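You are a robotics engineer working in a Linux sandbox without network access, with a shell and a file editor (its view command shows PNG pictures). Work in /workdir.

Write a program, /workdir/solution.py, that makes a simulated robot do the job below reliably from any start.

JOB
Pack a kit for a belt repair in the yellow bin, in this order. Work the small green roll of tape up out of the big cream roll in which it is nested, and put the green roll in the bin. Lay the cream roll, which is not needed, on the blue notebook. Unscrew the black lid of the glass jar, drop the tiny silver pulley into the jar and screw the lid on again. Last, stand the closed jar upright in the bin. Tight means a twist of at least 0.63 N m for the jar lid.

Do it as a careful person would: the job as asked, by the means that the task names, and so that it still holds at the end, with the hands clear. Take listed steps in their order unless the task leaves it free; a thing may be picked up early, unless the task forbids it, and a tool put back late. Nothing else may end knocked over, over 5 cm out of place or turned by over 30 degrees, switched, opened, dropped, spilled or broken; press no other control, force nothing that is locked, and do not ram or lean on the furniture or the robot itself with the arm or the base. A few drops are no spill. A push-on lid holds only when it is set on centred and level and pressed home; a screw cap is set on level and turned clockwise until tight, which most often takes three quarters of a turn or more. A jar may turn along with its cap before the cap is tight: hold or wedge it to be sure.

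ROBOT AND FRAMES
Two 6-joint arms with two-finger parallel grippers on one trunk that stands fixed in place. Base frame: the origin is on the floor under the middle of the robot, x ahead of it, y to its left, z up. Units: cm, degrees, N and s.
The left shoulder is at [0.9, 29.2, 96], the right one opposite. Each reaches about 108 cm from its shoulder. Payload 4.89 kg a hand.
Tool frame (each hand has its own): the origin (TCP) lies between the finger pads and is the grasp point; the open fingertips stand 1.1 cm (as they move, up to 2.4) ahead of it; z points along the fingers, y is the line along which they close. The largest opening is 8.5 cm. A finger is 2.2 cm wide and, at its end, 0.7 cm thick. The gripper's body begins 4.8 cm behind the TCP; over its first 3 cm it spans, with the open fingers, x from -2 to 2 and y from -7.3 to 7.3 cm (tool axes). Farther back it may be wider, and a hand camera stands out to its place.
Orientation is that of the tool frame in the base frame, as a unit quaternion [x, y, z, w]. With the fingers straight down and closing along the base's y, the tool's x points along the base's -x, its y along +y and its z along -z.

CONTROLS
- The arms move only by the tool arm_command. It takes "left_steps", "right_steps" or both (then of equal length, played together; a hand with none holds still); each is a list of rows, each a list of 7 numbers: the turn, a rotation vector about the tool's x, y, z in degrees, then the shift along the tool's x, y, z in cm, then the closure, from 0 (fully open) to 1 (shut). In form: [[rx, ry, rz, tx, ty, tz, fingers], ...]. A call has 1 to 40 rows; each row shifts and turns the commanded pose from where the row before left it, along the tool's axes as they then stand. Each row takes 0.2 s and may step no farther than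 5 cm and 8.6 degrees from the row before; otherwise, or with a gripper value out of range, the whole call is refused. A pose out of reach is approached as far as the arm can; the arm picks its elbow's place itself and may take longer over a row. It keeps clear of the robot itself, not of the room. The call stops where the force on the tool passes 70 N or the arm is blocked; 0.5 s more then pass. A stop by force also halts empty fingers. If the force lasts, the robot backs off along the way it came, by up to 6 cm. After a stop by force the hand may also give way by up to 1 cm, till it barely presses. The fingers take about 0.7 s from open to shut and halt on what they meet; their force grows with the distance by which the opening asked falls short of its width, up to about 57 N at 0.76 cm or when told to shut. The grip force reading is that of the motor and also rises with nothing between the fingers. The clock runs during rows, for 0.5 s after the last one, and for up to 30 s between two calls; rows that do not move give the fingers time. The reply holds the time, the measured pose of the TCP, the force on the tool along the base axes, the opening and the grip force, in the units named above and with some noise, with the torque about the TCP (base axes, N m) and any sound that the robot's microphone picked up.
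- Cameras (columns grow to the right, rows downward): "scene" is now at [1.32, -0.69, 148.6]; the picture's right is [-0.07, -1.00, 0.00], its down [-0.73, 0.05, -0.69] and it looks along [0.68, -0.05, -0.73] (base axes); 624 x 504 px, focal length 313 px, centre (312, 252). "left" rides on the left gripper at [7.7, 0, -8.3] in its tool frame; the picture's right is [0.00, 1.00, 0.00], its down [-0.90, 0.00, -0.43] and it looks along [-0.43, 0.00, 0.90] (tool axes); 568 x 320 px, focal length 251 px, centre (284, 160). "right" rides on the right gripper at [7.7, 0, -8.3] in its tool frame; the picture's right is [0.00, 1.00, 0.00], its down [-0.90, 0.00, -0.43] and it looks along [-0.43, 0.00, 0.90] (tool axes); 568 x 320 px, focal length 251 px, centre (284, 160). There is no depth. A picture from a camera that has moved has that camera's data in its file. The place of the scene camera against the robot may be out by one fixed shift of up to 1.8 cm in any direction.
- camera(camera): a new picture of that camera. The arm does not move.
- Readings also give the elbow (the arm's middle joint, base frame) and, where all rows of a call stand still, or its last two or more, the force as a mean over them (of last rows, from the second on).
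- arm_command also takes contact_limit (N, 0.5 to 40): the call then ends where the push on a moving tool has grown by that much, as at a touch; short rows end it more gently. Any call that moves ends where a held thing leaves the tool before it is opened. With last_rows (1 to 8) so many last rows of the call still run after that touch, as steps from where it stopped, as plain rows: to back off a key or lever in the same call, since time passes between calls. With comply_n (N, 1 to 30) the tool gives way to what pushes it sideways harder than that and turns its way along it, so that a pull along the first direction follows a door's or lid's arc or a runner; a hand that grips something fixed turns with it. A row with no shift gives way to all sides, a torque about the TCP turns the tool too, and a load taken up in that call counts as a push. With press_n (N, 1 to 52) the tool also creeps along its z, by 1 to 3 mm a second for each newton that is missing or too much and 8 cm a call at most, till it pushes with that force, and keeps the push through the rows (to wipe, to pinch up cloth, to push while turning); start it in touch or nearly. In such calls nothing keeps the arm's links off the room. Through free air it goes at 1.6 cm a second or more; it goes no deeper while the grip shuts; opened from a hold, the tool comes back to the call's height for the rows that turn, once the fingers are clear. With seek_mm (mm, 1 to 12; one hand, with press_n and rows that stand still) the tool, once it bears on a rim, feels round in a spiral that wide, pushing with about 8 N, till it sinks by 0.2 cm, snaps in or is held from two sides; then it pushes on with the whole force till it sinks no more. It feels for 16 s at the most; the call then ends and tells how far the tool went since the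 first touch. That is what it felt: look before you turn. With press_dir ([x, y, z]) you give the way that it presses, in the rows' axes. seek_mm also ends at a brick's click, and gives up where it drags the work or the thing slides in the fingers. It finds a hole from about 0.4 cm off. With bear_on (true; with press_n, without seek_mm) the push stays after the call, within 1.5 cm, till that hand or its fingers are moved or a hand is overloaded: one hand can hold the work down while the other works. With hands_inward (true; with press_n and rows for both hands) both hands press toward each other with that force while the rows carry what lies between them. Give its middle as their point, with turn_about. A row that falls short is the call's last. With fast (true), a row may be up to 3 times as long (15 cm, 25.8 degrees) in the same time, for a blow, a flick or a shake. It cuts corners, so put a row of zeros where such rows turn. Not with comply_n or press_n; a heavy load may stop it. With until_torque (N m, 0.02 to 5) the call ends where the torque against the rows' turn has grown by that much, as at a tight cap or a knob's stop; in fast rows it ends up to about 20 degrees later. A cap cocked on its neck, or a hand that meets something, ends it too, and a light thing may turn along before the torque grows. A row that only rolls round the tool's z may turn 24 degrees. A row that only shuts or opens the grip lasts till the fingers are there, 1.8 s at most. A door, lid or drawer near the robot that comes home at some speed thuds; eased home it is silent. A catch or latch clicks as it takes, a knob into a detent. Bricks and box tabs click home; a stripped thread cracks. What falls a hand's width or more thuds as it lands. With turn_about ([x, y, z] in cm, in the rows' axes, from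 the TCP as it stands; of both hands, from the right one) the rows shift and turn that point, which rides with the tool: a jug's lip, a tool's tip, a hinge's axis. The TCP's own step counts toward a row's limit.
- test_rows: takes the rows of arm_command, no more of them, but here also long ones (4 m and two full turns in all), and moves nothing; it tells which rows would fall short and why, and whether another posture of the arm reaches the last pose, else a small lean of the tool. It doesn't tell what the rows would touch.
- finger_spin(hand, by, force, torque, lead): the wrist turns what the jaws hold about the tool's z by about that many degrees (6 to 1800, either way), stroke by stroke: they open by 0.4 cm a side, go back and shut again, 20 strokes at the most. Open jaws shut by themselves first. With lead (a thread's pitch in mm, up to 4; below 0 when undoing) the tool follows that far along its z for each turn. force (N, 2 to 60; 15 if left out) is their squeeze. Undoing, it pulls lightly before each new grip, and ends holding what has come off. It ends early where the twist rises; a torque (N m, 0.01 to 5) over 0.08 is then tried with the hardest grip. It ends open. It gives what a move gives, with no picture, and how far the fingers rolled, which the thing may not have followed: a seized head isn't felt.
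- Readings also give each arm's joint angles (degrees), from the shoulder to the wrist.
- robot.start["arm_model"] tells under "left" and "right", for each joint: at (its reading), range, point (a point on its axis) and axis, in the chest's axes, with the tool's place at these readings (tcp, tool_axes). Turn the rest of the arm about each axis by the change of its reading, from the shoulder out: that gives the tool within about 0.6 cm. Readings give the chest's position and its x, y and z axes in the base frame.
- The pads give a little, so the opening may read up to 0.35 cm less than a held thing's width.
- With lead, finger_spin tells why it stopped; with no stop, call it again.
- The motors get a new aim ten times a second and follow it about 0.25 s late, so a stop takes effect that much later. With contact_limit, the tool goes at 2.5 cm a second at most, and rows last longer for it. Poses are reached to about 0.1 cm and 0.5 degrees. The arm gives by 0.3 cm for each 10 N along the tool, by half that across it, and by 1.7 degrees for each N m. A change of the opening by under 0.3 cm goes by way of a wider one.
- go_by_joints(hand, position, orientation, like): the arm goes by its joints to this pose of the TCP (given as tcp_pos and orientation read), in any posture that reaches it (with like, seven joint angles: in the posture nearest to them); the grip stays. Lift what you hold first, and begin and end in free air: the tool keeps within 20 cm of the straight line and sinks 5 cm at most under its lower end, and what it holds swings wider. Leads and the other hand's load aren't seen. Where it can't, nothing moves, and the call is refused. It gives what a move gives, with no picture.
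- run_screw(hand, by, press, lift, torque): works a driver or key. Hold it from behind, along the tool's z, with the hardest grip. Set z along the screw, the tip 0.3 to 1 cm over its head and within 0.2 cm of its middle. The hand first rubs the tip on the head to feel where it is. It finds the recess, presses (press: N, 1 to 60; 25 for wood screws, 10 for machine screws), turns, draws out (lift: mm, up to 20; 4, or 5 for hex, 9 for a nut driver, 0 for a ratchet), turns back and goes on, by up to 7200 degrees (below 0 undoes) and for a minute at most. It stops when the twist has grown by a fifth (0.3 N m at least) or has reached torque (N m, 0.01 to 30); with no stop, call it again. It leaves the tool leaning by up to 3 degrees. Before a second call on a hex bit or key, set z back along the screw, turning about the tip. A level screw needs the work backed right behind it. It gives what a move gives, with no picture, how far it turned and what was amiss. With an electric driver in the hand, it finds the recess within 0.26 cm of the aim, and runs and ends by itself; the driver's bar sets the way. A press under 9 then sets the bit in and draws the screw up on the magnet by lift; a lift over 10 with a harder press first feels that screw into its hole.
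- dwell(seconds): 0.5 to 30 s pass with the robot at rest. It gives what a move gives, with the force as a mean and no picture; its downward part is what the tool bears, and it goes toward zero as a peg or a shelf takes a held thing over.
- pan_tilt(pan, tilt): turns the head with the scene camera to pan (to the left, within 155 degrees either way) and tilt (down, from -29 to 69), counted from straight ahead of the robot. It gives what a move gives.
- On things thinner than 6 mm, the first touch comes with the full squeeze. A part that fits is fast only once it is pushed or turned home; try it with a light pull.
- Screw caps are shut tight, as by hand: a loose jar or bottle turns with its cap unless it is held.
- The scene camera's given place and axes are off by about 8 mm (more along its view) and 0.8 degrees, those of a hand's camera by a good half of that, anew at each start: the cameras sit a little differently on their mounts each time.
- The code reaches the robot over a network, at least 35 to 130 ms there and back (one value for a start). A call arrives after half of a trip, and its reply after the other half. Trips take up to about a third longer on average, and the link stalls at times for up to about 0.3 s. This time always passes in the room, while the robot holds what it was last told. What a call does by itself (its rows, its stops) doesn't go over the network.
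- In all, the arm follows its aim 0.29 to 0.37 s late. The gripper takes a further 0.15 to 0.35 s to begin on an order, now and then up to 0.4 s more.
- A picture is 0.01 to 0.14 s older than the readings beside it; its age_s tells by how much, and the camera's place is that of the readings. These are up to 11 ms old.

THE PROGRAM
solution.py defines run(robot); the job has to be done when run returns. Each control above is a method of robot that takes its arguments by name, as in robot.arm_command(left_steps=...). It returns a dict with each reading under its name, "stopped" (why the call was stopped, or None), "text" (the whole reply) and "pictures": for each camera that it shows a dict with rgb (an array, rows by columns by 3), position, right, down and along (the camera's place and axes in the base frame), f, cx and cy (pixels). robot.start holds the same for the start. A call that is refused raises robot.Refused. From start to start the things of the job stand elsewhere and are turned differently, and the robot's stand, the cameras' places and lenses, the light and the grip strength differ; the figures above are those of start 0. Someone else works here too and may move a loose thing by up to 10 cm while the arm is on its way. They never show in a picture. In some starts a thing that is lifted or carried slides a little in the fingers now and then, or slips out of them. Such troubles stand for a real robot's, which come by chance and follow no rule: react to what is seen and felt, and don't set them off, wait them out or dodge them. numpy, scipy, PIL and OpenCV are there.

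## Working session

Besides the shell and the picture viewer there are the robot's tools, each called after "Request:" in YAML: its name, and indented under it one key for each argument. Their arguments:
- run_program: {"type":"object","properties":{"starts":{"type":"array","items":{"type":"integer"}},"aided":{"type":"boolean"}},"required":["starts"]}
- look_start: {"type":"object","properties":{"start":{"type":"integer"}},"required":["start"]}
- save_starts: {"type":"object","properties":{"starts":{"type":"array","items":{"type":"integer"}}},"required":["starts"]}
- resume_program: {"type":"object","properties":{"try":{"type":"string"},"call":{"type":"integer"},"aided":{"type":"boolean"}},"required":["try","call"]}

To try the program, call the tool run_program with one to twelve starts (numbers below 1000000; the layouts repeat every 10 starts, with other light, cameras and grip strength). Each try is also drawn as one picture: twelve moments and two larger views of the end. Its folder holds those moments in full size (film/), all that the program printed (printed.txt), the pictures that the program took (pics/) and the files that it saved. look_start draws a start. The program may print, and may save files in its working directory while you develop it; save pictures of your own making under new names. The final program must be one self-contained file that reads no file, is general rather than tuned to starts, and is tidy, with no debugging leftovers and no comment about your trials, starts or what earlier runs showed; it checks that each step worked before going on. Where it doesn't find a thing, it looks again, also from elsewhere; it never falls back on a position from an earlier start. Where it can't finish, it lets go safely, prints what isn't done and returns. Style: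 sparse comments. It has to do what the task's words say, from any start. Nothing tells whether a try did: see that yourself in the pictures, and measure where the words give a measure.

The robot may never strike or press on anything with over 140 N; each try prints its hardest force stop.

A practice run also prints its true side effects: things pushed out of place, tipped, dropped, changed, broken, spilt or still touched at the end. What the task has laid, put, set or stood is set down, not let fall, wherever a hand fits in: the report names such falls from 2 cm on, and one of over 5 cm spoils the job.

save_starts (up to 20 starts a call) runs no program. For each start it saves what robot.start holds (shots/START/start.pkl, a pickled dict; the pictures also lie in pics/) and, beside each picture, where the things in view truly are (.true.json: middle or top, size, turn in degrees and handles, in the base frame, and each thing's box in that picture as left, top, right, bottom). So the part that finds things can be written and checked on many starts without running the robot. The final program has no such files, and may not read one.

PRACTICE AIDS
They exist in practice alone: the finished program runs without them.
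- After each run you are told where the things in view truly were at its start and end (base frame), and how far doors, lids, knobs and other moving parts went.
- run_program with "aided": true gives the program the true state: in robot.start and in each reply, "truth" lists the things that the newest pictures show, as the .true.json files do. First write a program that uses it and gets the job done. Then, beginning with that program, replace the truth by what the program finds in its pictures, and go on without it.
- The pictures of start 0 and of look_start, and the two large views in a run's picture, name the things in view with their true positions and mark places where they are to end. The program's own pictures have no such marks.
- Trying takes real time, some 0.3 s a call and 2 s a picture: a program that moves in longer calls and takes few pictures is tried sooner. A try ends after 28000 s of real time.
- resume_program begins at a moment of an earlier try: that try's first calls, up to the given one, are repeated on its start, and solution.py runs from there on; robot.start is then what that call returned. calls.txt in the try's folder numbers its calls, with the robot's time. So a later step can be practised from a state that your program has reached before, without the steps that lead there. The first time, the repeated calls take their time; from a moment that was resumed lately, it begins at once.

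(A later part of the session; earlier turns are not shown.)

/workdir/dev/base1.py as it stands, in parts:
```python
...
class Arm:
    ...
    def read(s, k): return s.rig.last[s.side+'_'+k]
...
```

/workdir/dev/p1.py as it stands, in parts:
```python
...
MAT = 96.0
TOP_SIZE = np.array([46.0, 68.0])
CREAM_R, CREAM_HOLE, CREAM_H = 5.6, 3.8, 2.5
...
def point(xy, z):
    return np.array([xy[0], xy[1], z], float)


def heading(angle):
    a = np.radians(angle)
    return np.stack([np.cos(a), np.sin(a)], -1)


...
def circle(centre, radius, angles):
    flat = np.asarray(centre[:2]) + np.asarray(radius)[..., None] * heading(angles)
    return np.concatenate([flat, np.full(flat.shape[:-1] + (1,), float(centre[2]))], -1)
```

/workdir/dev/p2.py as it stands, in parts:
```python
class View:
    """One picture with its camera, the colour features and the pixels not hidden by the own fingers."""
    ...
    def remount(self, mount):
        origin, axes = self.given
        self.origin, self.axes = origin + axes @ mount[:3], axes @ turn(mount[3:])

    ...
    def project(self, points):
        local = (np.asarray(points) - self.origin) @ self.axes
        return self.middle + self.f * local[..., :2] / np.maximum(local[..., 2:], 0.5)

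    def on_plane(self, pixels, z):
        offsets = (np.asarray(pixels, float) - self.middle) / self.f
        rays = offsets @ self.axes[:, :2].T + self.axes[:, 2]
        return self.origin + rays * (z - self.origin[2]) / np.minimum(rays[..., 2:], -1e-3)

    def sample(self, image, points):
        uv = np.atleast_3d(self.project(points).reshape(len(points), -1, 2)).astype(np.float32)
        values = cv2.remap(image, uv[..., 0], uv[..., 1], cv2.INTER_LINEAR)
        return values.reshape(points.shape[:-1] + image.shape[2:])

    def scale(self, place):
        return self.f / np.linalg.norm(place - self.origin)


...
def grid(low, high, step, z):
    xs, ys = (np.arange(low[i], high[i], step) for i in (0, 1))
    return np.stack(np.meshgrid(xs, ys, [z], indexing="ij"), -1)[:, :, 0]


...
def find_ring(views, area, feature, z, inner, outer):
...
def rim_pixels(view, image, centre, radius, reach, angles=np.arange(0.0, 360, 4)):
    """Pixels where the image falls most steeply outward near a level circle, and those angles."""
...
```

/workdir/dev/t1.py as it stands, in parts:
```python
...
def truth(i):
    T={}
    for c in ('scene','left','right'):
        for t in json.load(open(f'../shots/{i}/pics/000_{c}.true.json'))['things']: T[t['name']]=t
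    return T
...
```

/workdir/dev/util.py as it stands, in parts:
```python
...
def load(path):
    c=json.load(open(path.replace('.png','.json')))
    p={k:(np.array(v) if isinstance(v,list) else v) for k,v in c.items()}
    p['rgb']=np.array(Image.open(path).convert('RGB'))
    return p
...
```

```bash
cd /workdir && cat dev/base1.py && cat dev/t1.py && cat dev/util.py dev/mont.py dev/kin.py && cat solution.py | tail -80
```

```text
import numpy as np, pickle, time, os
from scipy.spatial.transform import Rotation as Rot
np.set_printoptions(precision=2, suppress=True, linewidth=200)

def attitude(yaw, lean=0.0):
    return (Rot.from_euler('z', yaw, degrees=True).as_matrix() @ np.diag([-1., 1., -1.])
            @ Rot.from_euler('y', lean, degrees=True).as_matrix())
def heading(a): return np.array([np.cos(np.radians(a)), np.sin(np.radians(a)), 0.])
def closure(w): return float(np.clip(1 - w / 8.53, 0, 1))

class Arm:
    def __init__(s, rig, side):
        s.rig, s.side = rig, side
        s.sync(); s.grip = 0. if s.opening>8.3 else (1. if s.read('finger_force')>5 else closure(s.opening))
        y = s.R[:,1]; s.yaw = np.degrees(np.arctan2(-y[0], y[1])); s.lean = np.degrees(np.arctan2(s.R[2,0], -s.R[2,2]))
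    def read(s, k): return s.rig.last[s.side+'_'+k]
    @property
    def pos(s): return np.array(s.read('tcp_pos'), float)
    @property
    def axes(s): return Rot.from_quat(s.read('orientation')).as_matrix()
    @property
    def opening(s): return s.read('opening')
    def sync(s): s.p, s.R = s.pos, s.axes
    def log(s, tag):
        print(f"{s.rig.last['clock']:6.1f} {s.side[0]} {tag}: p {s.pos} e {s.pos-s.p} r {Rot.from_matrix(s.R.T@s.axes).as_rotvec(degrees=True)} F {s.read('ft_force')} T {s.read('wrist_torque')} w {s.opening} g {s.read('finger_force')}", (s.rig.last['stopped'] or '')[:110], {k:v for k,v in s.rig.last.items() if k not in s.rig.keys and 'allow' not in k and 'stopped' not in k and 'mean' not in k} or '')
    def play(s, poses, tag='', **k):
        while poses:
            part, poses = poses[:40], poses[40:]
            rows = []
            for p, R in part:
                rows.append([*map(float, Rot.from_matrix(s.R.T @ R).as_rotvec(degrees=True)), *map(float, s.R.T @ (p - s.p)), s.grip])
                s.p, s.R = p, R
            s.rig.last = s.rig.robot.arm_command(**{s.side+'_steps': rows}, **k)
            s.log(tag)
            if s.rig.last['stopped']:
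                s.sync(); return False
        return True
    def go(s, p=None, yaw=None, lean=None, step=3.5, turn=8., tag='go', ease=True, **k):
        p = s.p if p is None else np.array(p, float)
        yaw = s.yaw if yaw is None else yaw; lean = s.lean if lean is None else lean
        if np.linalg.norm(s.pos-s.p)>.15: s.p = s.p+.7*(s.pos-s.p)
        n = max(1, np.linalg.norm(p-s.p)/step, np.hypot(yaw-s.yaw, lean-s.lean)/turn)
        w = [1.]*int(np.ceil(n))
        if ease: w = [.4]+w+[.5,.25,.12,.05]
        t = np.cumsum(w)/sum(w)
        poses = [(s.p+(p-s.p)*u, attitude(s.yaw+(yaw-s.yaw)*u, s.lean+(lean-s.lean)*u)) for u in t]
        s.yaw, s.lean = yaw, lean
        return s.play(poses, tag, **k)
    def by(s, d, **k): return s.go(s.p+np.array(d,float), **k)
    def fine(s, p, tol=0.06):
        for i in range(3):
            e = np.array(p)-s.pos
            if np.linalg.norm(e[:2])<tol: break
            s.play([(s.p+e*.35, s.R),(s.p+e*.7, s.R)], 'fine')
    def call(s, name, **k):
        s.rig.last = getattr(s.rig.robot, name)(hand=s.side, **k); s.log(name); s.sync()
        y = s.R[:,1]; s.yaw = np.degrees(np.arctan2(-y[0], y[1])); s.lean = np.degrees(np.arctan2(s.R[2,0], -s.R[2,2]))
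        print('     q', s.read('joint angles'))
    def fingers(s, w):
        s.grip = closure(w); return s.play([(s.p, s.R)], f'fingers {w}')

class Rig:
    def __init__(s, robot):
        s.robot = robot; s.last = robot.start; s.n = 0
        s.keys = set(['stopped','text','clock','truth','pictures','chest position','chest axes','head pan, tilt','arm_model']+[h+'_'+k for h in ('left','right') for k in ('tcp_pos','orientation','ft_force','wrist_torque','opening','finger_force','joint angles','elbow')])
        s.L, s.Rt = Arm(s,'left'), Arm(s,'right')
        s.T = {t['name']: t for t in robot.start.get('truth',[])}
    def look(s, c, *names):
        r = s.robot.camera(camera=c)
        s.T.update({t['name']: t for t in r.get('truth',[])})
        for t in r.get('truth',[]):
            if any(n in t['name'] for n in names): print('      ', t['name'], t.get('centre'), 'yaw', t.get('yaw'), 'tilt', t.get('tilt'), {k:v for k,v in t.items() if k not in ('name','centre','size','yaw','tilt','foot_top_z')} or '')
        return r['pictures'][c]
    def at(s, n): return np.array(s.T[n]['centre'], float)
exec(open('p1.py').read()+open('p2.py').read())
import pickle, json, time
np.set_printoptions(precision=2, suppress=True, linewidth=200)
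def truth(i):
    T={}
    for c in ('scene','left','right'):
        for t in json.load(open(f'../shots/{i}/pics/000_{c}.true.json'))['things']: T[t['name']]=t
    return T
if __name__=='__main__':
  for i in range(20):
    s=pickle.load(open(f'../shots/{i}/start.pkl','rb')); T=truth(i); t=time.time()
    V=[View(s['pictures']['scene'])]+[View(s['pictures'][c],opening=OPEN) for c in ('left','right')]
    area=find_worktop(V,.6); m=area.mean(0); f=lambda a: None if a is None else a.mean(0)
    c=find_ring(V,area,'pale',MAT+CREAM_H,4.1,CREAM_R); g=find_ring(V,area,'green',MAT+GREEN_H,2,GREEN_R)
    print(i,m,f(find_worktop(V[:1],.6)),f(find_worktop(V[1:],.6)),None if c is None else c[:2]-T['masking tape']['centre'][:2],None if g is None else g[:2]-T['insulating tape']['centre'][:2],round(time.time()-t,1))
import numpy as np, json, pickle, cv2
from PIL import Image
def load(path):
    c=json.load(open(path.replace('.png','.json')))
    p={k:(np.array(v) if isinstance(v,list) else v) for k,v in c.items()}
    p['rgb']=np.array(Image.open(path).convert('RGB'))
    return p
def ray(p,u,v):
    d=p['along']+p['right']*(u-p['cx'])/p['f']+p['down']*(v-p['cy'])/p['f']
    return d/np.linalg.norm(d)
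def onz(p,u,v,z):
    d=ray(p,u,v); return p['position']+d*(z-p['position'][2])/d[2]
def ony(p,u,v,y):
    d=ray(p,u,v); return p['position']+d*(y-p['position'][1])/d[1]
def proj(p,X):
    d=np.asarray(X,float)-p['position']; z=d@p['along']
    return np.stack([p['cx']+p['f']*(d@p['right'])/z,p['cy']+p['f']*(d@p['down'])/z],-1)
def ortho(p,axis,val,a,b,s):
    A,B=np.meshgrid(np.arange(a[0],a[1],1/s),np.arange(b[1],b[0],-1/s))
    X=[A,B]; X.insert(axis,np.full_like(A,val)); X=np.stack(X,-1)
    uv=proj(p,X).astype(np.float32)
    im=cv2.remap(p['rgb'],uv[...,0]-.5,uv[...,1]-.5,cv2.INTER_CUBIC)
    return im
def grid(im,a,b,s,step):
    im=im.copy()
    for x in np.arange(np.ceil(a[0]/step)*step,a[1],step):
        u=int(round((x-a[0])*s)); im[:,u]=im[:,u]*.6+np.array([0,100,100]); cv2.putText(im,f'{x:g}',(u+2,12),0,.4,(255,255,0))
    for y in np.arange(np.ceil(b[0]/step)*step,b[1],step):
        v=min(int(round((b[1]-y)*s)),len(im)-1); im[v]=im[v]*.6+np.array([0,100,100]); cv2.putText(im,f'{y:g}',(2,v-2),0,.4,(255,255,0))
    return im
def gam(im,g=.6): return (255*(im/255.)**g).astype(np.uint8)
import sys
from PIL import Image, ImageDraw
# usage: mont.py out cols scale files...
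out, cols, scale = sys.argv[1], int(sys.argv[2]), float(sys.argv[3])
fs = sys.argv[4:]
ims = [Image.open(f).convert('RGB') for f in fs]
ims = [i.resize((int(i.width*scale), int(i.height*scale)), Image.LANCZOS) for i in ims]
w = max(i.width for i in ims); h = max(i.height for i in ims)
W = Image.new('RGB', (w*cols, h*((len(ims)+cols-1)//cols)))
for n,(i,f) in enumerate(zip(ims,fs)):
    ImageDraw.Draw(i).text((3,3), f.split('/')[-1], fill=(255,255,0))
    W.paste(i, ((n%cols)*w, (n//cols)*h))
W.save(out)
import numpy as np, pickle
from scipy.spatial.transform import Rotation as Rot
from scipy.optimize import least_squares
from base1 import attitude, heading
S=pickle.load(open('../shots/1/start.pkl','rb'))
def fk(side,q):
    m=S['arm_model'][side]; R=np.eye(3); t=np.zeros(3); pts=[]
    for i in range(7):
        a=np.array(m['axis'][i]); p=np.array(m['point'][i]); pts.append(R@p+t+[0,0,96])
        if not a.any(): continue
        Ri=Rot.from_rotvec(a/np.linalg.norm(a)*(q[i]-m['at'][i]),degrees=True).as_matrix()
        t=t+R@(p-Ri@p); R=R@Ri
    return R@m['tcp']+t+[0,0,96], R@np.array(m['tool_axes']).T, np.array(pts)
def ik(side,p,R,q0):
    def f(q):
        a,b,_=fk(side,q); return np.r_[a-p,30*Rot.from_matrix(b@R.T).as_rotvec(),q[2]]
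    r=least_squares(f,q0); return r.x,r.cost
if __name__=='__main__':
    for J in ((46.2,15.3),(48,0),(55,15),(55,30)):
        for phi in (0,30,45,60):
            q,c=ik('right',np.array([*J,101.4]),attitude(phi-180,90),[30,0,0,100,10,-60,0])
            print(J,phi,q.round(0),round(c,3),fk('right',q)[2][3:6].round(0).tolist())
            for p, R in part:
                rows.append([*map(float, Rot.from_matrix(s.R.T @ R).as_rotvec(degrees=True)), *map(float, s.R.T @ (p - s.p)), s.grip])
                s.p, s.R = p, R
            s.rig.last = s.rig.robot.arm_command(**{s.side+'_steps': rows}, **k)
            s.log(tag)
            if s.rig.last['stopped']:
                s.sync(); return False
        return True
    def go(s, p=None, yaw=None, lean=None, step=3.5, turn=8., tag='go', ease=True, **k):
        p = s.p if p is None else np.array(p, float)
        yaw = s.yaw if yaw is None else yaw; lean = s.lean if lean is None else lean
        if np.linalg.norm(s.pos-s.p)>.15: s.p = s.p+.7*(s.pos-s.p)
        n = max(1, np.linalg.norm(p-s.p)/step, np.hypot(yaw-s.yaw, lean-s.lean)/turn)
        w = [1.]*int(np.ceil(n))
        if ease: w = [.4]+w+[.5,.25,.12,.05]
        t = np.cumsum(w)/sum(w)
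        poses = [(s.p+(p-s.p)*u, attitude(s.yaw+(yaw-s.yaw)*u, s.lean+(lean-s.lean)*u)) for u in t]
        s.yaw, s.lean = yaw, lean
        return s.play(poses, tag, **k)
    def by(s, d, **k): return s.go(s.p+np.array(d,float), **k)
    def fine(s, p, tol=0.06):
        for i in range(3):
            e = np.array(p)-s.pos
            if np.linalg.norm(e[:2])<tol: break
            s.play([(s.p+e*.35, s.R),(s.p+e*.7, s.R)], 'fine')
    def call(s, name, **k):
        s.rig.last = getattr(s.rig.robot, name)(hand=s.side, **k); s.log(name); s.sync()
        y = s.R[:,1]; s.yaw = np.degrees(np.arctan2(-y[0], y[1])); s.lean = np.degrees(np.arctan2(s.R[2,0], -s.R[2,2]))
        print('     q', s.read('joint angles'))
    def fingers(s, w):
        s.grip = closure(w); return s.play([(s.p, s.R)], f'fingers {w}')

class Rig:
    def __init__(s, robot):
        s.robot = robot; s.last = robot.start; s.n = 0
        s.keys = set(['stopped','text','clock','truth','pictures','chest position','chest axes','head pan, tilt','arm_model']+[h+'_'+k for h in ('left','right') for k in ('tcp_pos','orientation','ft_force','wrist_torque','opening','finger_force','joint angles','elbow')])
        s.L, s.Rt = Arm(s,'left'), Arm(s,'right')
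        s.T = {t['name']: t for t in robot.start.get('truth',[])}
    def look(s, c, *names):
        r = s.robot.camera(camera=c)
        s.T.update({t['name']: t for t in r.get('truth',[])})
        for t in r.get('truth',[]):
            if any(n in t['name'] for n in names): print('      ', t['name'], t.get('centre'), 'yaw', t.get('yaw'), 'tilt', t.get('tilt'), {k:v for k,v in t.items() if k not in ('name','centre','size','yaw','tilt','foot_top_z')} or '')
        return r['pictures'][c]
    def at(s, n): return np.array(s.T[n]['centre'], float)
CAMERA_AT = np.array([7.71, 0.0, -8.27])
def run(robot):
    g = Rig(robot); L, R = g.L, g.Rt
    L.log = R.log = lambda t: None
    data=[]
    def shot(a, tag):
        p=g.look(a.side); data.append(dict(tag=tag, side=a.side, pic=p, opening=a.opening, T=dict(g.T)))
    def over(a, xy, h, yaw, lean):
        p=np.array([xy[0],xy[1],96+h])-attitude(yaw,lean)@CAMERA_AT
        p[1]=min(p[1],edge-3) if a is L else p[1]
        if not a.go(p,yaw,lean,step=4.9,turn=8.5): print('stop',a.side,p,yaw,g.last['stopped'])
    i=int(os.getcwd().split('start')[-1].split('_')[0])%10
    mid=np.array([(61,0),(61,-10),(61,0),(66,5),(61,5),(66,-5),(66,5),(61,-10),(61,-5),(66,5)][i]); edge=mid[1]+34
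    C=g.at('masking tape')
    for a,o in ((R,L),(L,R)):
        s=1 if o is L else -1
        o.go([27,o.p[1] if o is L else -30,130],0,0); o.go([27,36*s,130],0,0)
        if a is L: a.go([27,edge-12,130],0,0)
        az=np.degrees(np.arctan2(C[1]+42*s,C[0]-6))-(11 if a is L else -11)*-1
        for dx in (-12,6): 
            over(a,mid+[dx,-15*s],40,0,8); shot(a,'survey')
        for rel,lean,h in ((-80,12,25),(-145,25,38),(-145,8,25),(80,25,25),(145,12,38)):
            over(a,C,h,az+rel,lean); shot(a,'cal')
        if a is R:
            B=g.at('parts bin'); over(a,B[:2]-[2,0],42,0,18); shot(a,'bin')
            G=g.at('insulating tape'); a.go([G[0],G[1],112],0,0); shot(a,'green')
        else:
            J=g.at('wash jar'); P=g.at('belt pulley')
            a.go([J[0],J[1],122],70,0); a.go([J[0],J[1],112],70,0); shot(a,'jar')
            a.go([J[0],J[1],112],0,0); shot(a,'jar')
            a.go([J[0]-7,J[1]-2,116],0,0); shot(a,'jar')
            a.go([P[0],P[1],112],0,0); shot(a,'pulley')
    L.go([27,edge-12,130],0,0); L.go([27,36,130]); 
    g.last=robot.pan_tilt(pan=0,tilt=42); data.append(dict(tag='scene',side='scene',pic=g.look('scene'),opening=None,T=dict(g.T)))
    pickle.dump(data,open('data.pkl','wb'))
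```

```bash
cd /workdir && for i in 0 1 2 3 4 5 6 7 8 9; do echo "== 2$i"; head -c 900 runs/009_start2$i/printed.txt; done; python3 - <<'E'
import pickle
d=pickle.load(open('/workdir/runs/009_start21/data.pkl','rb'))
for k,t in d[-1]['T'].items(): print(t)
print([ (x['tag'],x['side']) for x in d]); print({k:v for k,v in d[0]['pic'].items() if k!='rgb'})
E
ls runs/009_start21/pics | head -50; nproc
```

```text
== 20
== 21
== 22
== 23
== 24
== 25
Traceback (most recent call last):
  File "solution.py", line 106, in run
    a.go([P[0],P[1],112],0,0); shot(a,'pulley')
    ~~~~^^^^^^^^^^^^^^^^^^^^^
  File "solution.py", line 48, in go
    return s.play(poses, tag, **k)
           ~~~~~~^^^^^^^^^^^^^^^^^
  File "solution.py", line 33, in play
    s.rig.last = s.rig.robot.arm_command(**{s.side+'_steps': rows}, **k)
                 ~~~~~~~~~~~~~~~~~~~~~~~^^^^^^^^^^^^^^^^^^^^^^^^^^^^^^^^
Refused: row 1 steps farther than a row can; n== 26
== 27
== 28
== 29
{'name': 'insulating tape', 'centre': [52.0, 1.3, 96.9], 'size': [6.2, 6.2, 1.9], 'yaw': 180.0, 'tilt': 0, 'foot_top_z': [96.0, 97.9]}
{'name': 'parts bin', 'centre': [60.8, -23.1, 102.2], 'size': [15.0, 23.5, 12.5], 'yaw': -170.0, 'tilt': 0, 'foot_top_z': [96.0, 108.5], 'handles': [[58.8, -11.9, 102.5]]}
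{'name': 'masking tape', 'centre': [52.0, 1.3, 97.2], 'size': [11.2, 11.2, 2.5], 'yaw': 180.0, 'tilt': 0, 'foot_top_z': [96.0, 98.5]}
{'name': 'notebook', 'centre': [69.9, 4.9, 96.6], 'size': [10.0, 14.5, 1.2], 'yaw': -28.0, 'tilt': 0, 'foot_top_z': [96.0, 97.2]}
{'name': 'wash jar', 'centre': [46.2, 15.3, 100.9], 'size': [8.0, 8.0, 9.8], 'yaw': -47.0, 'tilt': 0, 'foot_top_z': [96.0, 105.8]}
{'name': 'belt pulley', 'centre': [69.2, 20.4, 96.8], 'size': [1.6, 1.6, 1.6], 'yaw': -27.0, 'tilt': 0, 'foot_top_z': [96.0, 97.6]}
{'name': 'jar lid', 'centre': [46.2, 15.3, 105.4], 'size': [6.8, 6.8, 1.5], 'yaw': -47.0, 'tilt': 0, 'foot_top_z': [104.6, 106.1]}
{'name': 'top tool chest drawer', 'centre': [51.7, -10.0, 87.2], 'handles': [[35.4, -10.0, 91.2]], 'moves': 'slides', 'axis': [-1.0, 0.0, 0.0], 'now': 0.0, 'shut_open': [0.0, 37.5]}
{'name': 'motor bin', 'top': [60.8, -23.1, 96.4], 'size': [13.6, 22.1], 'yaw': -170.0}
{'name': 'second tool chest drawer', 'centre': [51.7, -10.0, 77.9], 'handles': [[35.4, -10.0, 81.9]], 'moves': 'slides', 'axis': [-1.0, 0.0, 0.0], 'now': 0.0, 'shut_open': [0.0, 37.5]}
{'name': 'third tool chest drawer', 'centre': [51.7, -10.0, 68.5], 'handles': [[35.4, -10.0, 72.5]], 'moves': 'slides', 'axis': [-1.0, 0.0, 0.0], 'now': 0.0, 'shut_open': [0.0, 37.5]}
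[('survey', 'right'), ('survey', 'right'), ('cal', 'right'), ('cal', 'right'), ('cal', 'right'), ('cal', 'right'), ('cal', 'right'), ('bin', 'right'), ('green', 'right'), ('survey', 'left'), ('survey', 'left'), ('cal', 'left'), ('cal', 'left'), ('cal', 'left'), ('cal', 'left'), ('cal', 'left'), ('jar', 'left'), ('jar', 'left'), ('jar', 'left'), ('pulley', 'left'), ('scene', 'scene')]
{'position': array([ 48.91, -25.08, 136.05]), 'right': array([ 0.0011,  1.    , -0.0041]), 'down': array([9.533e-01, 2.000e-04, 3.017e-01]), 'along': array([ 0.3017, -0.0043, -0.9533]), 'f': 250.8, 'cx': 284.0, 'cy': 160.0, 'age_s': 0.034}
000_left.json
000_left.png
000_right.json
000_right.png
000_scene.json
000_scene.png
005_right.json
005_right.png
007_right.json
007_right.png
010_right.json
010_right.png
012_right.json
012_right.png
015_right.json
015_right.png
018_right.json
018_right.png
020_right.json
020_right.png
023_right.json
023_right.png
025_right.json
025_right.png
032_left.json
032_left.png
034_left.json
034_left.png
037_left.json
037_left.png
039_left.json
039_left.png
042_left.json
042_left.png
045_left.json
045_left.png
047_left.json
047_left.png
051_left.json
051_left.png
054_left.json
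054_left.png
056_left.json
056_left.png
059_left.json
059_left.png
064_scene.json
064_scene.png
2
```

```bash
cd /workdir && python3 dev/mont.py v/m.png 4 0.7 runs/009_start21/pics/0{05,07,10,12,15,18,20,23,25}_right.png runs/009_start21/pics/0{32,34,37,39,42,45,47,51,54,56,59}_left.png
```

```text
(no output)
```

View /workdir/v/m.png

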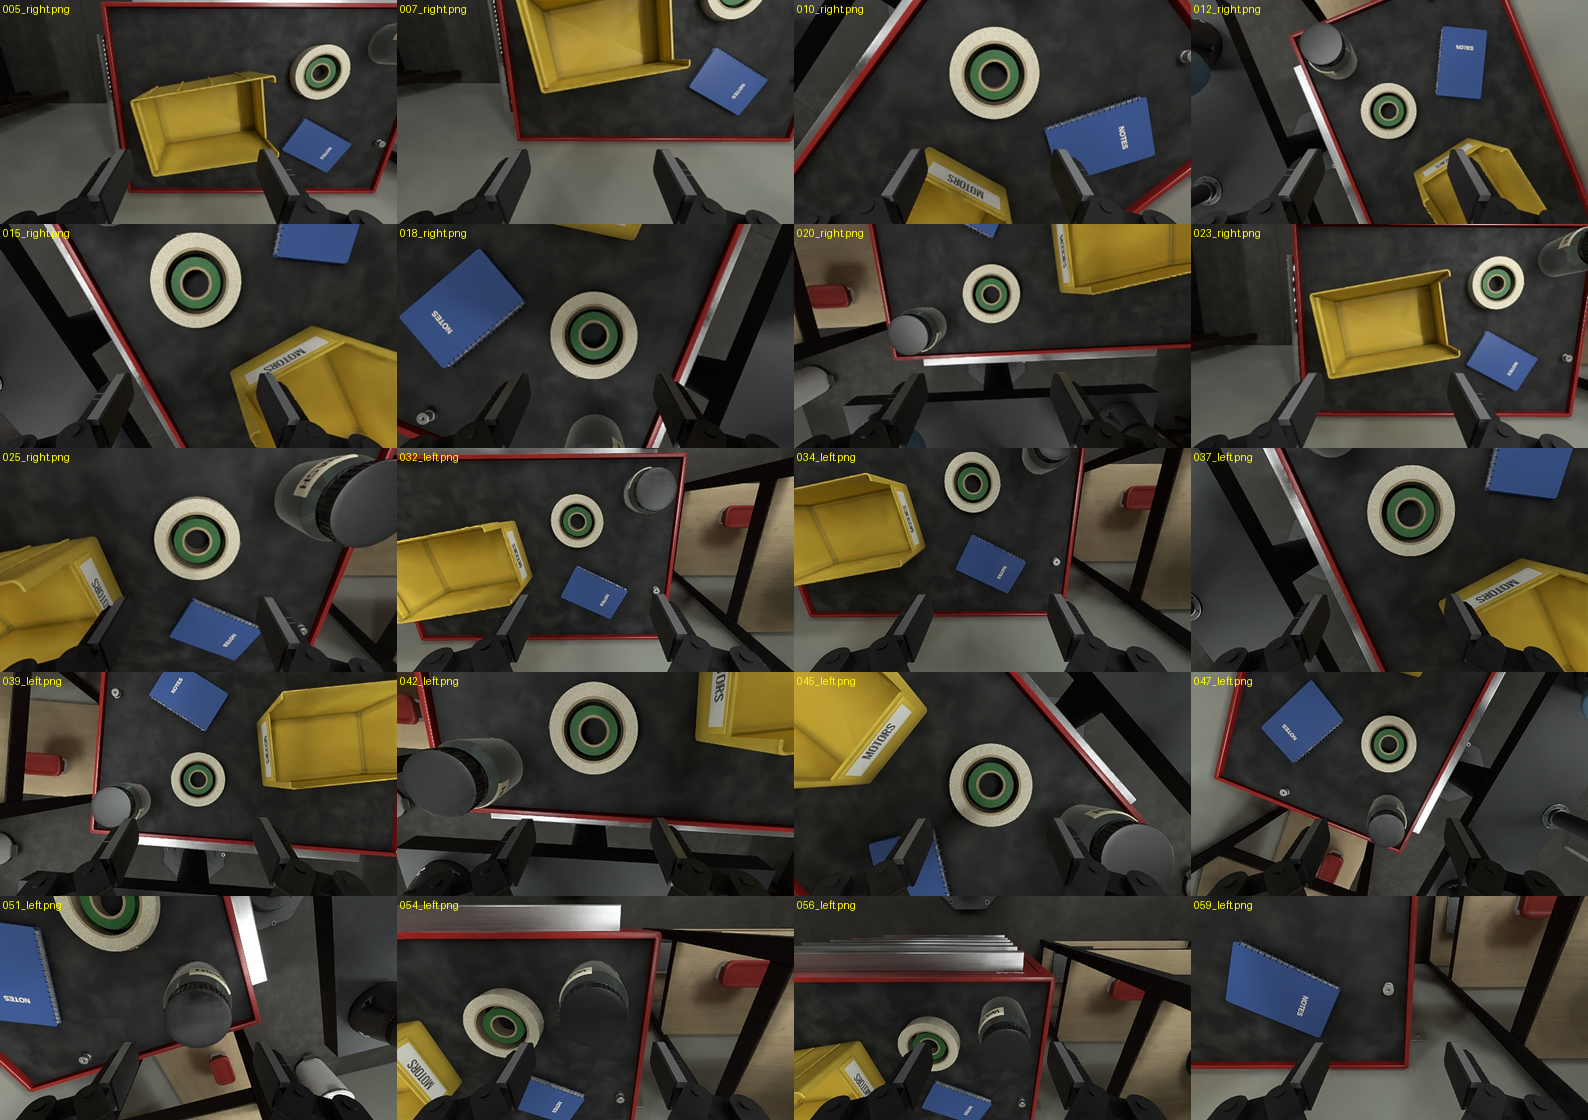

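```bash
cd /workdir/dev && cat > t2.py <<'E'
exec(open('p1.py').read()+open('p2.py').read())
import pickle, json, time
np.set_printoptions(precision=2, suppress=True, linewidth=200)
def data(i): return pickle.load(open(f'../runs/009_start{i}/data.pkl','rb'))
IDS=[20,21,22,23,24,26,27,28,29]
def calib(views, centre, zfree=False):
    rims=[]
    for v in views:
        c=find_ring([v],np.array([centre[:2]-3,centre[:2]+3]),'pale',MAT+CREAM_H,4.1,CREAM_R)
        px,_=rim_pixels(v,v.grey,c,CREAM_R,.6); rims.append(px)
    def res(p):
        out=[p[:3]/.3*.3,p[3:6]/.3*.3,[(p[8]-CREAM_R)*3, p[9]*.3, p[10]*(.1 if zfree else 100)]]
        for v,px in zip(views,rims):
            v.remount(p[:6]); q=v.on_plane(px,MAT+CREAM_H+p[10])
            out.append((np.hypot(*(q[:,:2]-p[6:8]).T)-p[8])*v.scale(centre)-p[9])
        return np.concatenate(out)
    fit=least_squares(res,np.r_[np.zeros(6),centre[:2],CREAM_R,0,0])
    fit=least_squares(res,fit.x,loss='soft_l1',f_scale=.3)
    res(fit.x)
    return fit.x, np.sqrt(np.mean(fit.fun[9:]**2)), len(fit.fun)
if __name__=='__main__':
  M={}
  for i in IDS:
    D=data(i)
    for side in ('right','left'):
        S=[d for d in D if d['tag']=='cal' and d['side']==side]
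        V=[View(d['pic'],opening=d['opening']) for d in S]
        C=np.array(S[-1]['T']['masking tape']['centre'],float); C[2]=98.5
        t=time.time(); x,r,n=calib(V,C); M[i,side]=x[:6]
        x2,_,_=calib(V,C,True)
        print(i,side[0],x[:6],x[6:8]-C[:2],x[8:10],round(r,2),n,'|',x2[10].round(2),x2[8].round(2),(x2[:6]-x[:6]),round(time.time()-t,1))
  pickle.dump(M,open('mounts.pkl','wb'))
E
python3 t2.py
```

```text
20 r [ 0.08  0.01 -0.27  0.19  0.05 -0.23] [-0.05 -0.07] [5.6  0.22] 0.14 459 | 0.19 5.52 [ 0.    0.01  0.01  0.01 -0.   -0.03] 0.3
20 l [-0.15  0.27 -1.13  0.23  0.2   0.08] [0.01 0.01] [5.58 0.46] 0.12 449 | 0.1 5.53 [ 0.01 -0.01  0.01 -0.01 -0.01  0.01] 0.3
21 r [ 0.19 -0.34 -0.06 -0.07  0.27 -0.21] [-0.06 -0.09] [5.57 0.49] 0.11 459 | -0.13 5.63 [ 0.   -0.   -0.   -0.   -0.    0.01] 0.3
21 l [ 0.28 -0.26 -1.06  0.19 -0.26  0.25] [ 0.02 -0.07] [5.58 0.35] 0.11 459 | 0.08 5.55 [ 0.   -0.    0.01  0.   -0.    0.02] 0.3
22 r [-0.18  0.29 -0.2   0.   -0.05  0.09] [ 0.08 -0.07] [5.63 0.11] 0.13 448 | -0.13 5.69 [-0.01  0.   -0.01  0.01  0.01  0.02] 0.2
22 l [ 0.67 -0.41  0.5   0.01  0.21 -0.33] [0.11 0.02] [ 5.65 -0.08] 0.16 452 | 0.55 5.41 [-0.02 -0.02  0.03 -0.04  0.03  0.07] 0.2
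23 r [ 0.17  0.35  1.21  0.47  0.19 -0.16] [ 0.1 -0. ] [5.61 0.11] 0.17 444 | -0.09 5.65 [ 0.   -0.01  0.01 -0.    0.01  0.02] 0.3
23 l [ 0.21 -0.6   0.47 -0.31 -0.05  0.36] [0.01 0.02] [5.58 0.23] 0.13 439 | -0.05 5.6 [ 0.    0.    0.01  0.01  0.   -0.04] 0.3
24 r [ 0.09  0.3   0.33  0.08 -0.38 -0.42] [ 0.06 -0.02] [5.57 0.37] 0.11 451 | -0.06 5.59 [ 0.   -0.    0.   -0.   -0.    0.02] 0.3
24 l [ 0.07 -0.39 -0.22  0.27 -0.06  0.34] [-0.02  0.04] [5.58 0.43] 0.11 459 | -0.14 5.64 [-0.   -0.   -0.01 -0.    0.    0.01] 0.3
26 r [-0.06  0.54  0.35  0.46  0.01  0.09] [-0.04  0.02] [5.66 0.18] 0.12 445 | 0.07 5.63 [ 0.01  0.   -0.01  0.   -0.01 -0.03] 0.3
26 l [-0.05  0.14 -0.64  0.3   0.41  0.27] [ 0.01 -0.05] [5.58 0.39] 0.15 451 | 0.19 5.5 [ 0.01 -0.02  0.01 -0.02 -0.02  0.03] 0.3
27 r [-0.09 -0.08 -1.48 -0.31 -0.16 -0.01] [-0.06  0.02] [5.61 0.34] 0.11 457 | 0.04 5.58 [ 0.   -0.01  0.01 -0.01 -0.   -0.  ] 0.3
27 l [-0.02  0.16  0.17 -0.   -0.35 -0.2 ] [ 0.03 -0.06] [5.58 0.26] 0.12 441 | -0.18 5.65 [-0.01  0.01  0.01  0.01  0.   -0.04] 0.2
28 r [ 0.12 -0.59  0.14 -0.17  0.09 -0.11] [0.08 0.06] [5.59 0.36] 0.12 459 | -0.22 5.68 [-0.   -0.01 -0.01 -0.    0.    0.03] 0.3
28 l [ 0.3  -0.36 -0.93  0.17 -0.12  0.24] [0.  0.1] [5.59 0.31] 0.14 459 | -0.33 5.73 [-0.    0.01 -0.02  0.01  0.01 -0.07] 0.3
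29 r [-0.43  0.31  0.12  0.01  0.07  0.35] [-0.02 -0.02] [5.57 0.57] 0.1 445 | 0.15 5.52 [-0.    0.03 -0.03  0.03  0.    0.01] 0.3
29 l [ 0.11  0.5   0.9  -0.09  0.3   0.34] [-0.06 -0.07] [5.56 0.37] 0.12 441 | -0.18 5.64 [-0.01  0.02  0.01  0.02  0.01 -0.03] 0.3
```

```bash
cd /workdir/dev && cat > t3.py <<'E'
exec(open('t2.py').read().split("if __name__")[0])
from PIL import Image
M=pickle.load(open('mounts.pkl','rb'))
rows=[]
for i in IDS:
    D=data(i); row=[]
    for d in D:
        if d['side']!='left' or d['tag']=='pulley': continue
        v=View(d['pic'],M[i,'left'],d['opening']); J=np.array(d['T']['jar lid']['centre'])
        P=grid(J[:2]-7,J[:2]+7,.1,106.1)
        im=v.sample(d['pic']['rgb'],P); im=(255*(im/255.)**.6).astype(np.uint8)
        row.append(im[:140,:140])
    rows.append(np.hstack(row))
Image.fromarray(np.vstack(rows)).save('../v/m.png')
E
python3 t3.py
```

```text
(no output)
```

View /workdir/v/m.png

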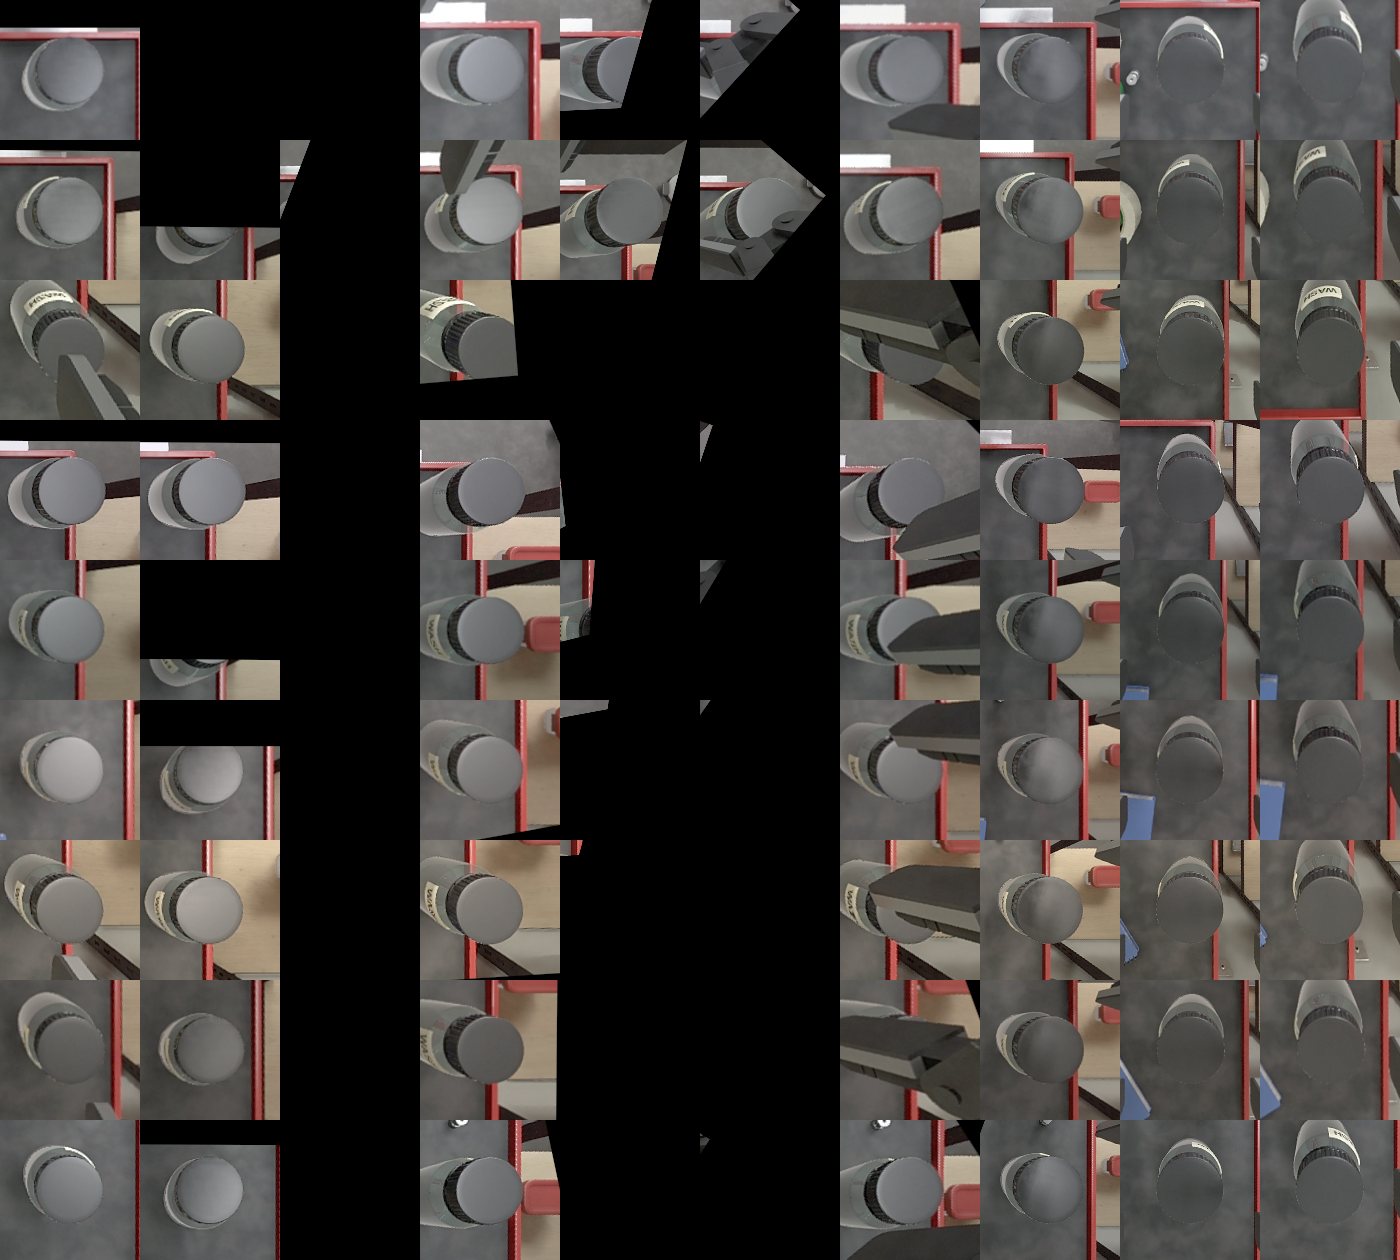

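```bash
cd /workdir/dev
cat > t4.py <<'E'
exec(open('t1.py').read().split("if __name__")[0])
from PIL import Image
mids=[(61,0),(61,-10),(61,0),(66,5),(61,5),(66,-5),(66,5),(61,-10),(61,-5),(66,5)]
ims=[]
for i in range(10):
    T=truth(i); T.update({k:v for k,v in truth(i+10).items() if k not in T})
    print(i,mids[i],{k.split()[0][:4]:(t['centre'][:2],t['yaw']) if k in('parts bin','notebook') else t['centre'][:2] for k,t in T.items() if 'size' in t and 'centre' in t and 'lid' not in k}, np.abs([np.array(T[k]['centre'])-truth(i+10)[k]['centre'] for k in T if 'size' in T[k] and 'centre' in T[k] and k in truth(i+10)]).max().round(1))
    im=np.full((300,320,3),30,np.uint8); f=lambda p:(int((45-p[1])*3.4),int((95-p[0])*3.4))
    m=np.array(mids[i]); cv2.rectangle(im,f(m-TOP_SIZE/2),f(m+TOP_SIZE/2),(200,0,0))
    for k,c in (('masking tape',(230,220,180)),('insulating tape',(0,200,0)),('wash jar',(150,200,220)),('belt pulley',(255,255,255))):
        if k in T: cv2.circle(im,f(T[k]['centre']),int(T[k]['size'][0]*1.7),c,2)
    for k,c in (('parts bin',(230,220,0)),('notebook',(60,90,255))):
        t=T[k]; a=heading(t['yaw'])*t['size'][0]/2; b=heading(t['yaw']+90)*t['size'][1]/2; p=np.array(t['centre'][:2])
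        cv2.polylines(im,[np.array([f(q) for q in (p+a-b,p+a+b,p-a+b,p-a-b)])],k=='notebook',c,2)
    cv2.putText(im,str(i),(5,20),0,.6,(255,255,255)); ims.append(im)
Image.fromarray(np.vstack([np.hstack(ims[:5]),np.hstack(ims[5:])])).save('../v/m.png')
E
python3 t4.py
```

```text
0 (61, 0) {'insu': [53.8, 8.0], 'part': ([53.6, -18.5], -128.0), 'mask': [45.0, 5.0], 'note': ([72.2, 12.7], -105.0), 'wash': [44.8, 22.1], 'belt': [50.6, 13.0]} 0.0
1 (61, -10) {'insu': [52.0, 1.3], 'part': ([60.8, -23.1], -170.0), 'mask': [52.0, 1.3], 'note': ([69.9, 4.9], -28.0), 'wash': [46.2, 15.3], 'belt': [69.2, 20.4]} 0.0
2 (61, 0) {'insu': [48.5, -9.9], 'part': ([57.0, -23.8], -90.0), 'mask': [53.7, -0.8], 'note': ([71.7, 8.8], -163.0), 'wash': [65.9, 28.0], 'belt': [42.0, -14.7]} 0.0
3 (66, 5) {'insu': [57.0, 14.1], 'part': ([67.9, -12.6], 115.0), 'mask': [57.0, 14.1], 'note': ([80.0, 27.1], -53.0), 'wash': [49.7, 34.2], 'belt': [67.7, 15.7]} 0.0
4 (61, 5) {'insu': [52.0, 13.5], 'part': ([66.4, -9.8], -142.0), 'mask': [52.0, 13.5], 'note': ([74.8, 20.5], 86.0), 'wash': [52.4, 33.1], 'belt': [60.9, 15.1]} 0.0
5 (66, -5) {'insu': [65.4, -6.8], 'part': ([65.6, -30.2], -92.0), 'mask': [65.4, -6.1], 'note': ([80.1, -4.7], 171.0), 'wash': [65.3, 20.4], 'belt': [69.8, 8.8]} 0.0
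6 (66, 5) {'insu': [58.7, 13.3], 'part': ([67.4, -10.5], 72.0), 'mask': [50.0, 10.3], 'note': ([71.1, 14.7], 173.0), 'wash': [57.4, 28.3], 'belt': [46.9, 24.9]} 0.1
7 (61, -10) {'insu': [52.0, -0.6], 'part': ([60.5, -22.9], 98.0), 'mask': [52.0, -0.6], 'note': ([72.4, 2.3], -148.0), 'wash': [60.2, 19.3], 'belt': [49.1, 16.1]} 0.1
8 (61, -5) {'insu': [52.0, -14.8], 'part': ([58.0, -28.6], 100.0), 'mask': [52.0, -6.0], 'note': ([71.9, 5.0], 122.0), 'wash': [60.0, 19.7], 'belt': [49.7, 7.1]} 0.1
9 (66, 5) {'insu': [65.3, 4.0], 'part': ([71.3, -17.4], -88.0), 'mask': [64.6, 4.0], 'note': ([81.5, 5.0], 180.0), 'wash': [61.1, 26.9], 'belt': [51.0, 30.5]} 0.0
```

View /workdir/v/m.png

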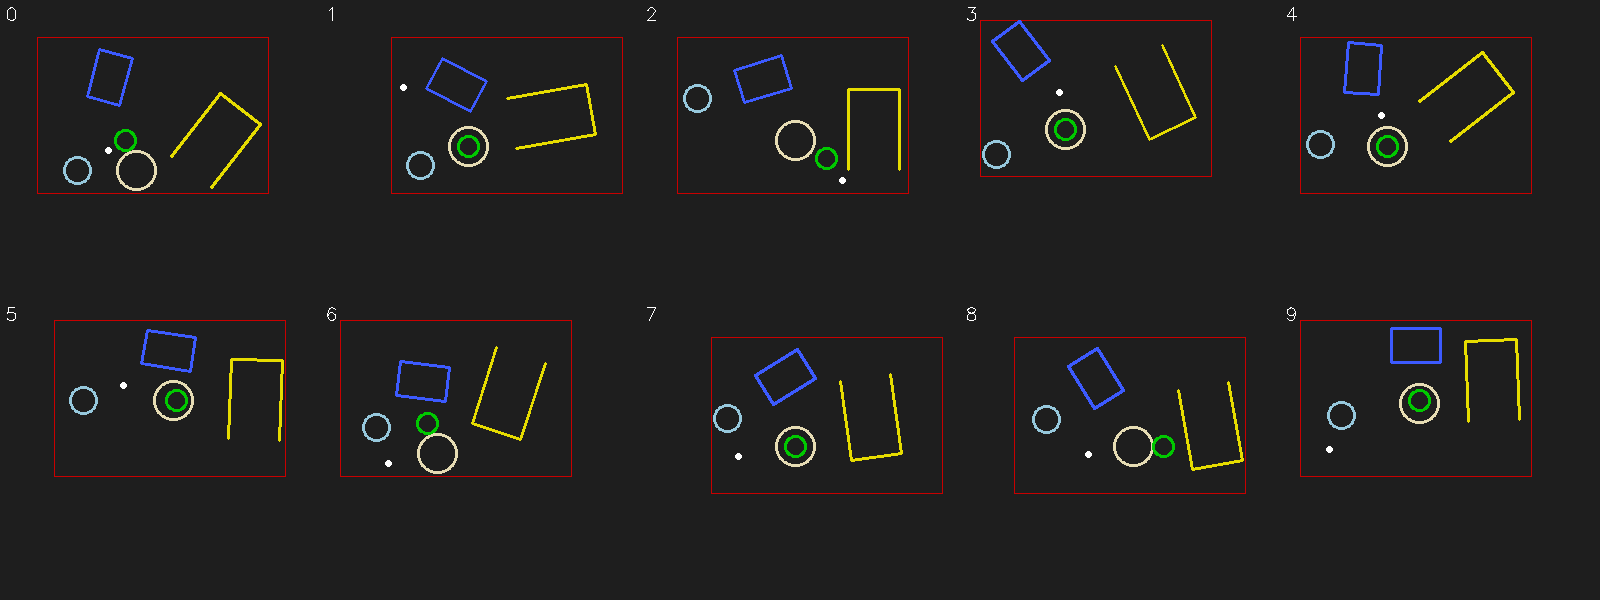

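```bash
cd /workdir && tail -14 runs/009_start25/calls.txt | cut -c1-330; ls runs/009_start25; python3 - <<'E'
import pickle,numpy as np
np.set_printoptions(precision=2,suppress=True)
for i in (0,1,5):
    S=pickle.load(open(f'/workdir/shots/{i}/start.pkl','rb'))
    print(S['chest position'],S['chest axes'])
    for s in ('left','right'):
        m=S['arm_model'][s]
        if i==0: print(m)
        print(s,m['point'][:2], S[s+'_tcp_pos'], S[s+'_joint angles'])
print(S.keys())
E
```

```text
31 60.9 s camera
32 63.2 s arm_command
33 63.4 s camera
34 67.7 s arm_command
35 67.8 s camera
36 71.1 s arm_command
37 71.3 s camera
38 72.2 s arm_command
39 75.1 s arm_command
40 75.2 s camera
41 78.8 s arm_command
42 78.9 s camera
43 81.7 s arm_command
44 81.8 s camera
calls.txt
film
film.png
pics
printed.txt
solution.py
[-0.0, 0.01, 96.01] [[1.0, -0.0004, 0.0], [0.0004, 1.0, 0.0], [0.0, 0.0, 1.0]]
{'at': [21.64, -11.0, 0.0, 74.39, 63.38, 90.0, 21.61], 'range': [[-170.0, 170.0], [-95.0, 112.0], [0.0, 0.0], [2.0, 164.0], [-66.0, 273.0], [-170.0, 170.0], [-175.0, 175.0]], 'point': [[6.0, 42.0, 0.0], [0.91, 29.17, 0.0], [0.91, 29.17, 0.0], [-1.8, 44.34, 41.72], [30.78, 31.42, 59.28], [26.1, 19.61, 59.28], [35.39, 15.92, 49.28]], 'axis': [[0.0, 0.0, -1.0], [0.3687, 0.9295, 0.0], [0.0, 0.0, 0.0], [0.3687, 0.9295, 0.0], [-0.3687, -0.9295, 0.0], [0.9295, -0.3687, 0.0], [0.0, 0.0, 1.0]], 'slides': [False, False, False, False, False, False, False], 'tcp': [35.39, 15.92, 35.08], 'tool_axes': [[-1.0, 0.0004, 0.0], [0.0004, 1.0, 0.0], [0.0, 0.0, -1.0]]}
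left [[6.0, 42.0, 0.0], [0.91, 29.17, 0.0]] [35.42, 15.91, 131.08] [21.6, -11.0, 0.0, 74.4, 63.4, 90.0, 21.6]
{'at': [23.6, -7.55, 0.0, 68.55, 61.0, 90.0, 23.62], 'range': [[-170.0, 170.0], [-95.0, 112.0], [0.0, 0.0], [2.0, 164.0], [-66.0, 273.0], [-170.0, 170.0], [-175.0, 175.0]], 'point': [[6.0, -42.0, 0.0], [0.48, -29.35, 0.0], [0.48, -29.35, 0.0], [0.6, -43.59, 42.13], [32.02, -29.87, 61.13], [26.94, -18.23, 61.13], [36.1, -14.23, 51.13]], 'axis': [[0.0, 0.0, 1.0], [-0.4003, 0.9164, 0.0], [0.0, 0.0, 0.0], [-0.4003, 0.9164, 0.0], [0.4003, -0.9164, 0.0], [-0.9164, -0.4003, 0.0], [0.0, 0.0, -1.0]], 'slides': [False, False, False, False, False, False, False], 'tcp': [36.1, -14.23, 36.93], 'tool_axes': [[-1.0, 0.0004, 0.0], [0.0004, 1.0, 0.0], [0.0, 0.0, -1.0]]}
right [[6.0, -42.0, 0.0], [0.48, -29.35, 0.0]] [36.1, -14.25, 132.92] [23.6, -7.5, 0.0, 68.6, 61.0, 90.0, 23.6]
[0.02, 0.01, 96.01] [[1.0, -0.0004, 0.0], [0.0004, 1.0, 0.0], [0.0, 0.0, 1.0]]
left [[6.0, 42.0, 0.0], [0.63, 29.29, 0.0]] [35.88, 14.81, 133.03] [22.9, -8.3, 0.0, 69.0, 60.7, 90.0, 22.9]
right [[6.0, -42.0, 0.0], [-0.11, -29.63, 0.0]] [36.97, -11.77, 130.81] [26.3, -5.8, 0.0, 70.5, 64.7, 90.0, 26.3]
[-0.02, 0.0, 96.0] [[1.0, -0.0004, 0.0], [0.0004, 1.0, 0.0], [0.0, 0.0, 1.0]]
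left [[6.0, 42.0, 0.0], [0.59, 29.3, 0.0]] [35.94, 14.61, 127.61] [23.1, -11.3, 0.0, 80.2, 68.9, 89.9, 23.1]
right [[6.0, -42.0, 0.0], [1.09, -29.1, 0.0]] [35.05, -16.6, 135.2] [20.9, -8.9, 0.0, 65.8, 56.9, 90.0, 20.9]
dict_keys(['stopped', 'text', 'clock', 'left_tcp_pos', 'left_orientation', 'left_ft_force', 'left_wrist_torque', 'left_opening', 'left_finger_force', 'left_joint angles', 'left_elbow', 'right_tcp_pos', 'right_orientation', 'right_ft_force', 'right_wrist_torque', 'right_opening', 'right_finger_force', 'right_joint angles', 'right_elbow', 'chest position', 'chest axes', 'head pan, tilt', 'pictures', 'arm_model'])
```

```bash
cd /workdir/dev && cat > t5.py <<'E'
exec(open('t2.py').read().split("if __name__")[0])
from PIL import Image
M=pickle.load(open('mounts.pkl','rb'))
out=[]
for i,idx in ((21,0),(21,7),(21,11),(27,9),(24,12),(26,7)):
    d=data(i)[idx]; v=View(d['pic'],M[i,d['side']],d['opening']); B=d['T']['parts bin']
    c=np.array(B['centre'][:2]); a=heading(B['yaw']+90); b=heading(B['yaw'])
    P=lambda l,w,z: point(c+a*l+b*w,96+z)
    im=cv2.resize(d['pic']['rgb'],None,fx=3,fy=3,interpolation=cv2.INTER_CUBIC)
    f=lambda p: ((v.project(np.array(p))+.5)*3).round().astype(np.int32)
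    for z in (0,6.5,12.5):
        cv2.polylines(im,[f([P(l,w,z) for l,w in ((-11.75,-7.5),(-11.75,7.5),(11.75,7.5),(11.75,-7.5))])],True,(0,255,255) if z!=6.5 else (255,0,255),1)
    m=f(P(0,0,7)); x=int(np.clip(m[0]-380,0,1704-760)); y=int(np.clip(m[1]-230,0,960-460))
    out.append(im[y:y+460,x:x+760])
Image.fromarray(np.vstack([np.hstack(out[k:k+2]) for k in (0,2,4)])).save('../v/m.png')
E
python3 t5.py
```

```text
(no output)
```

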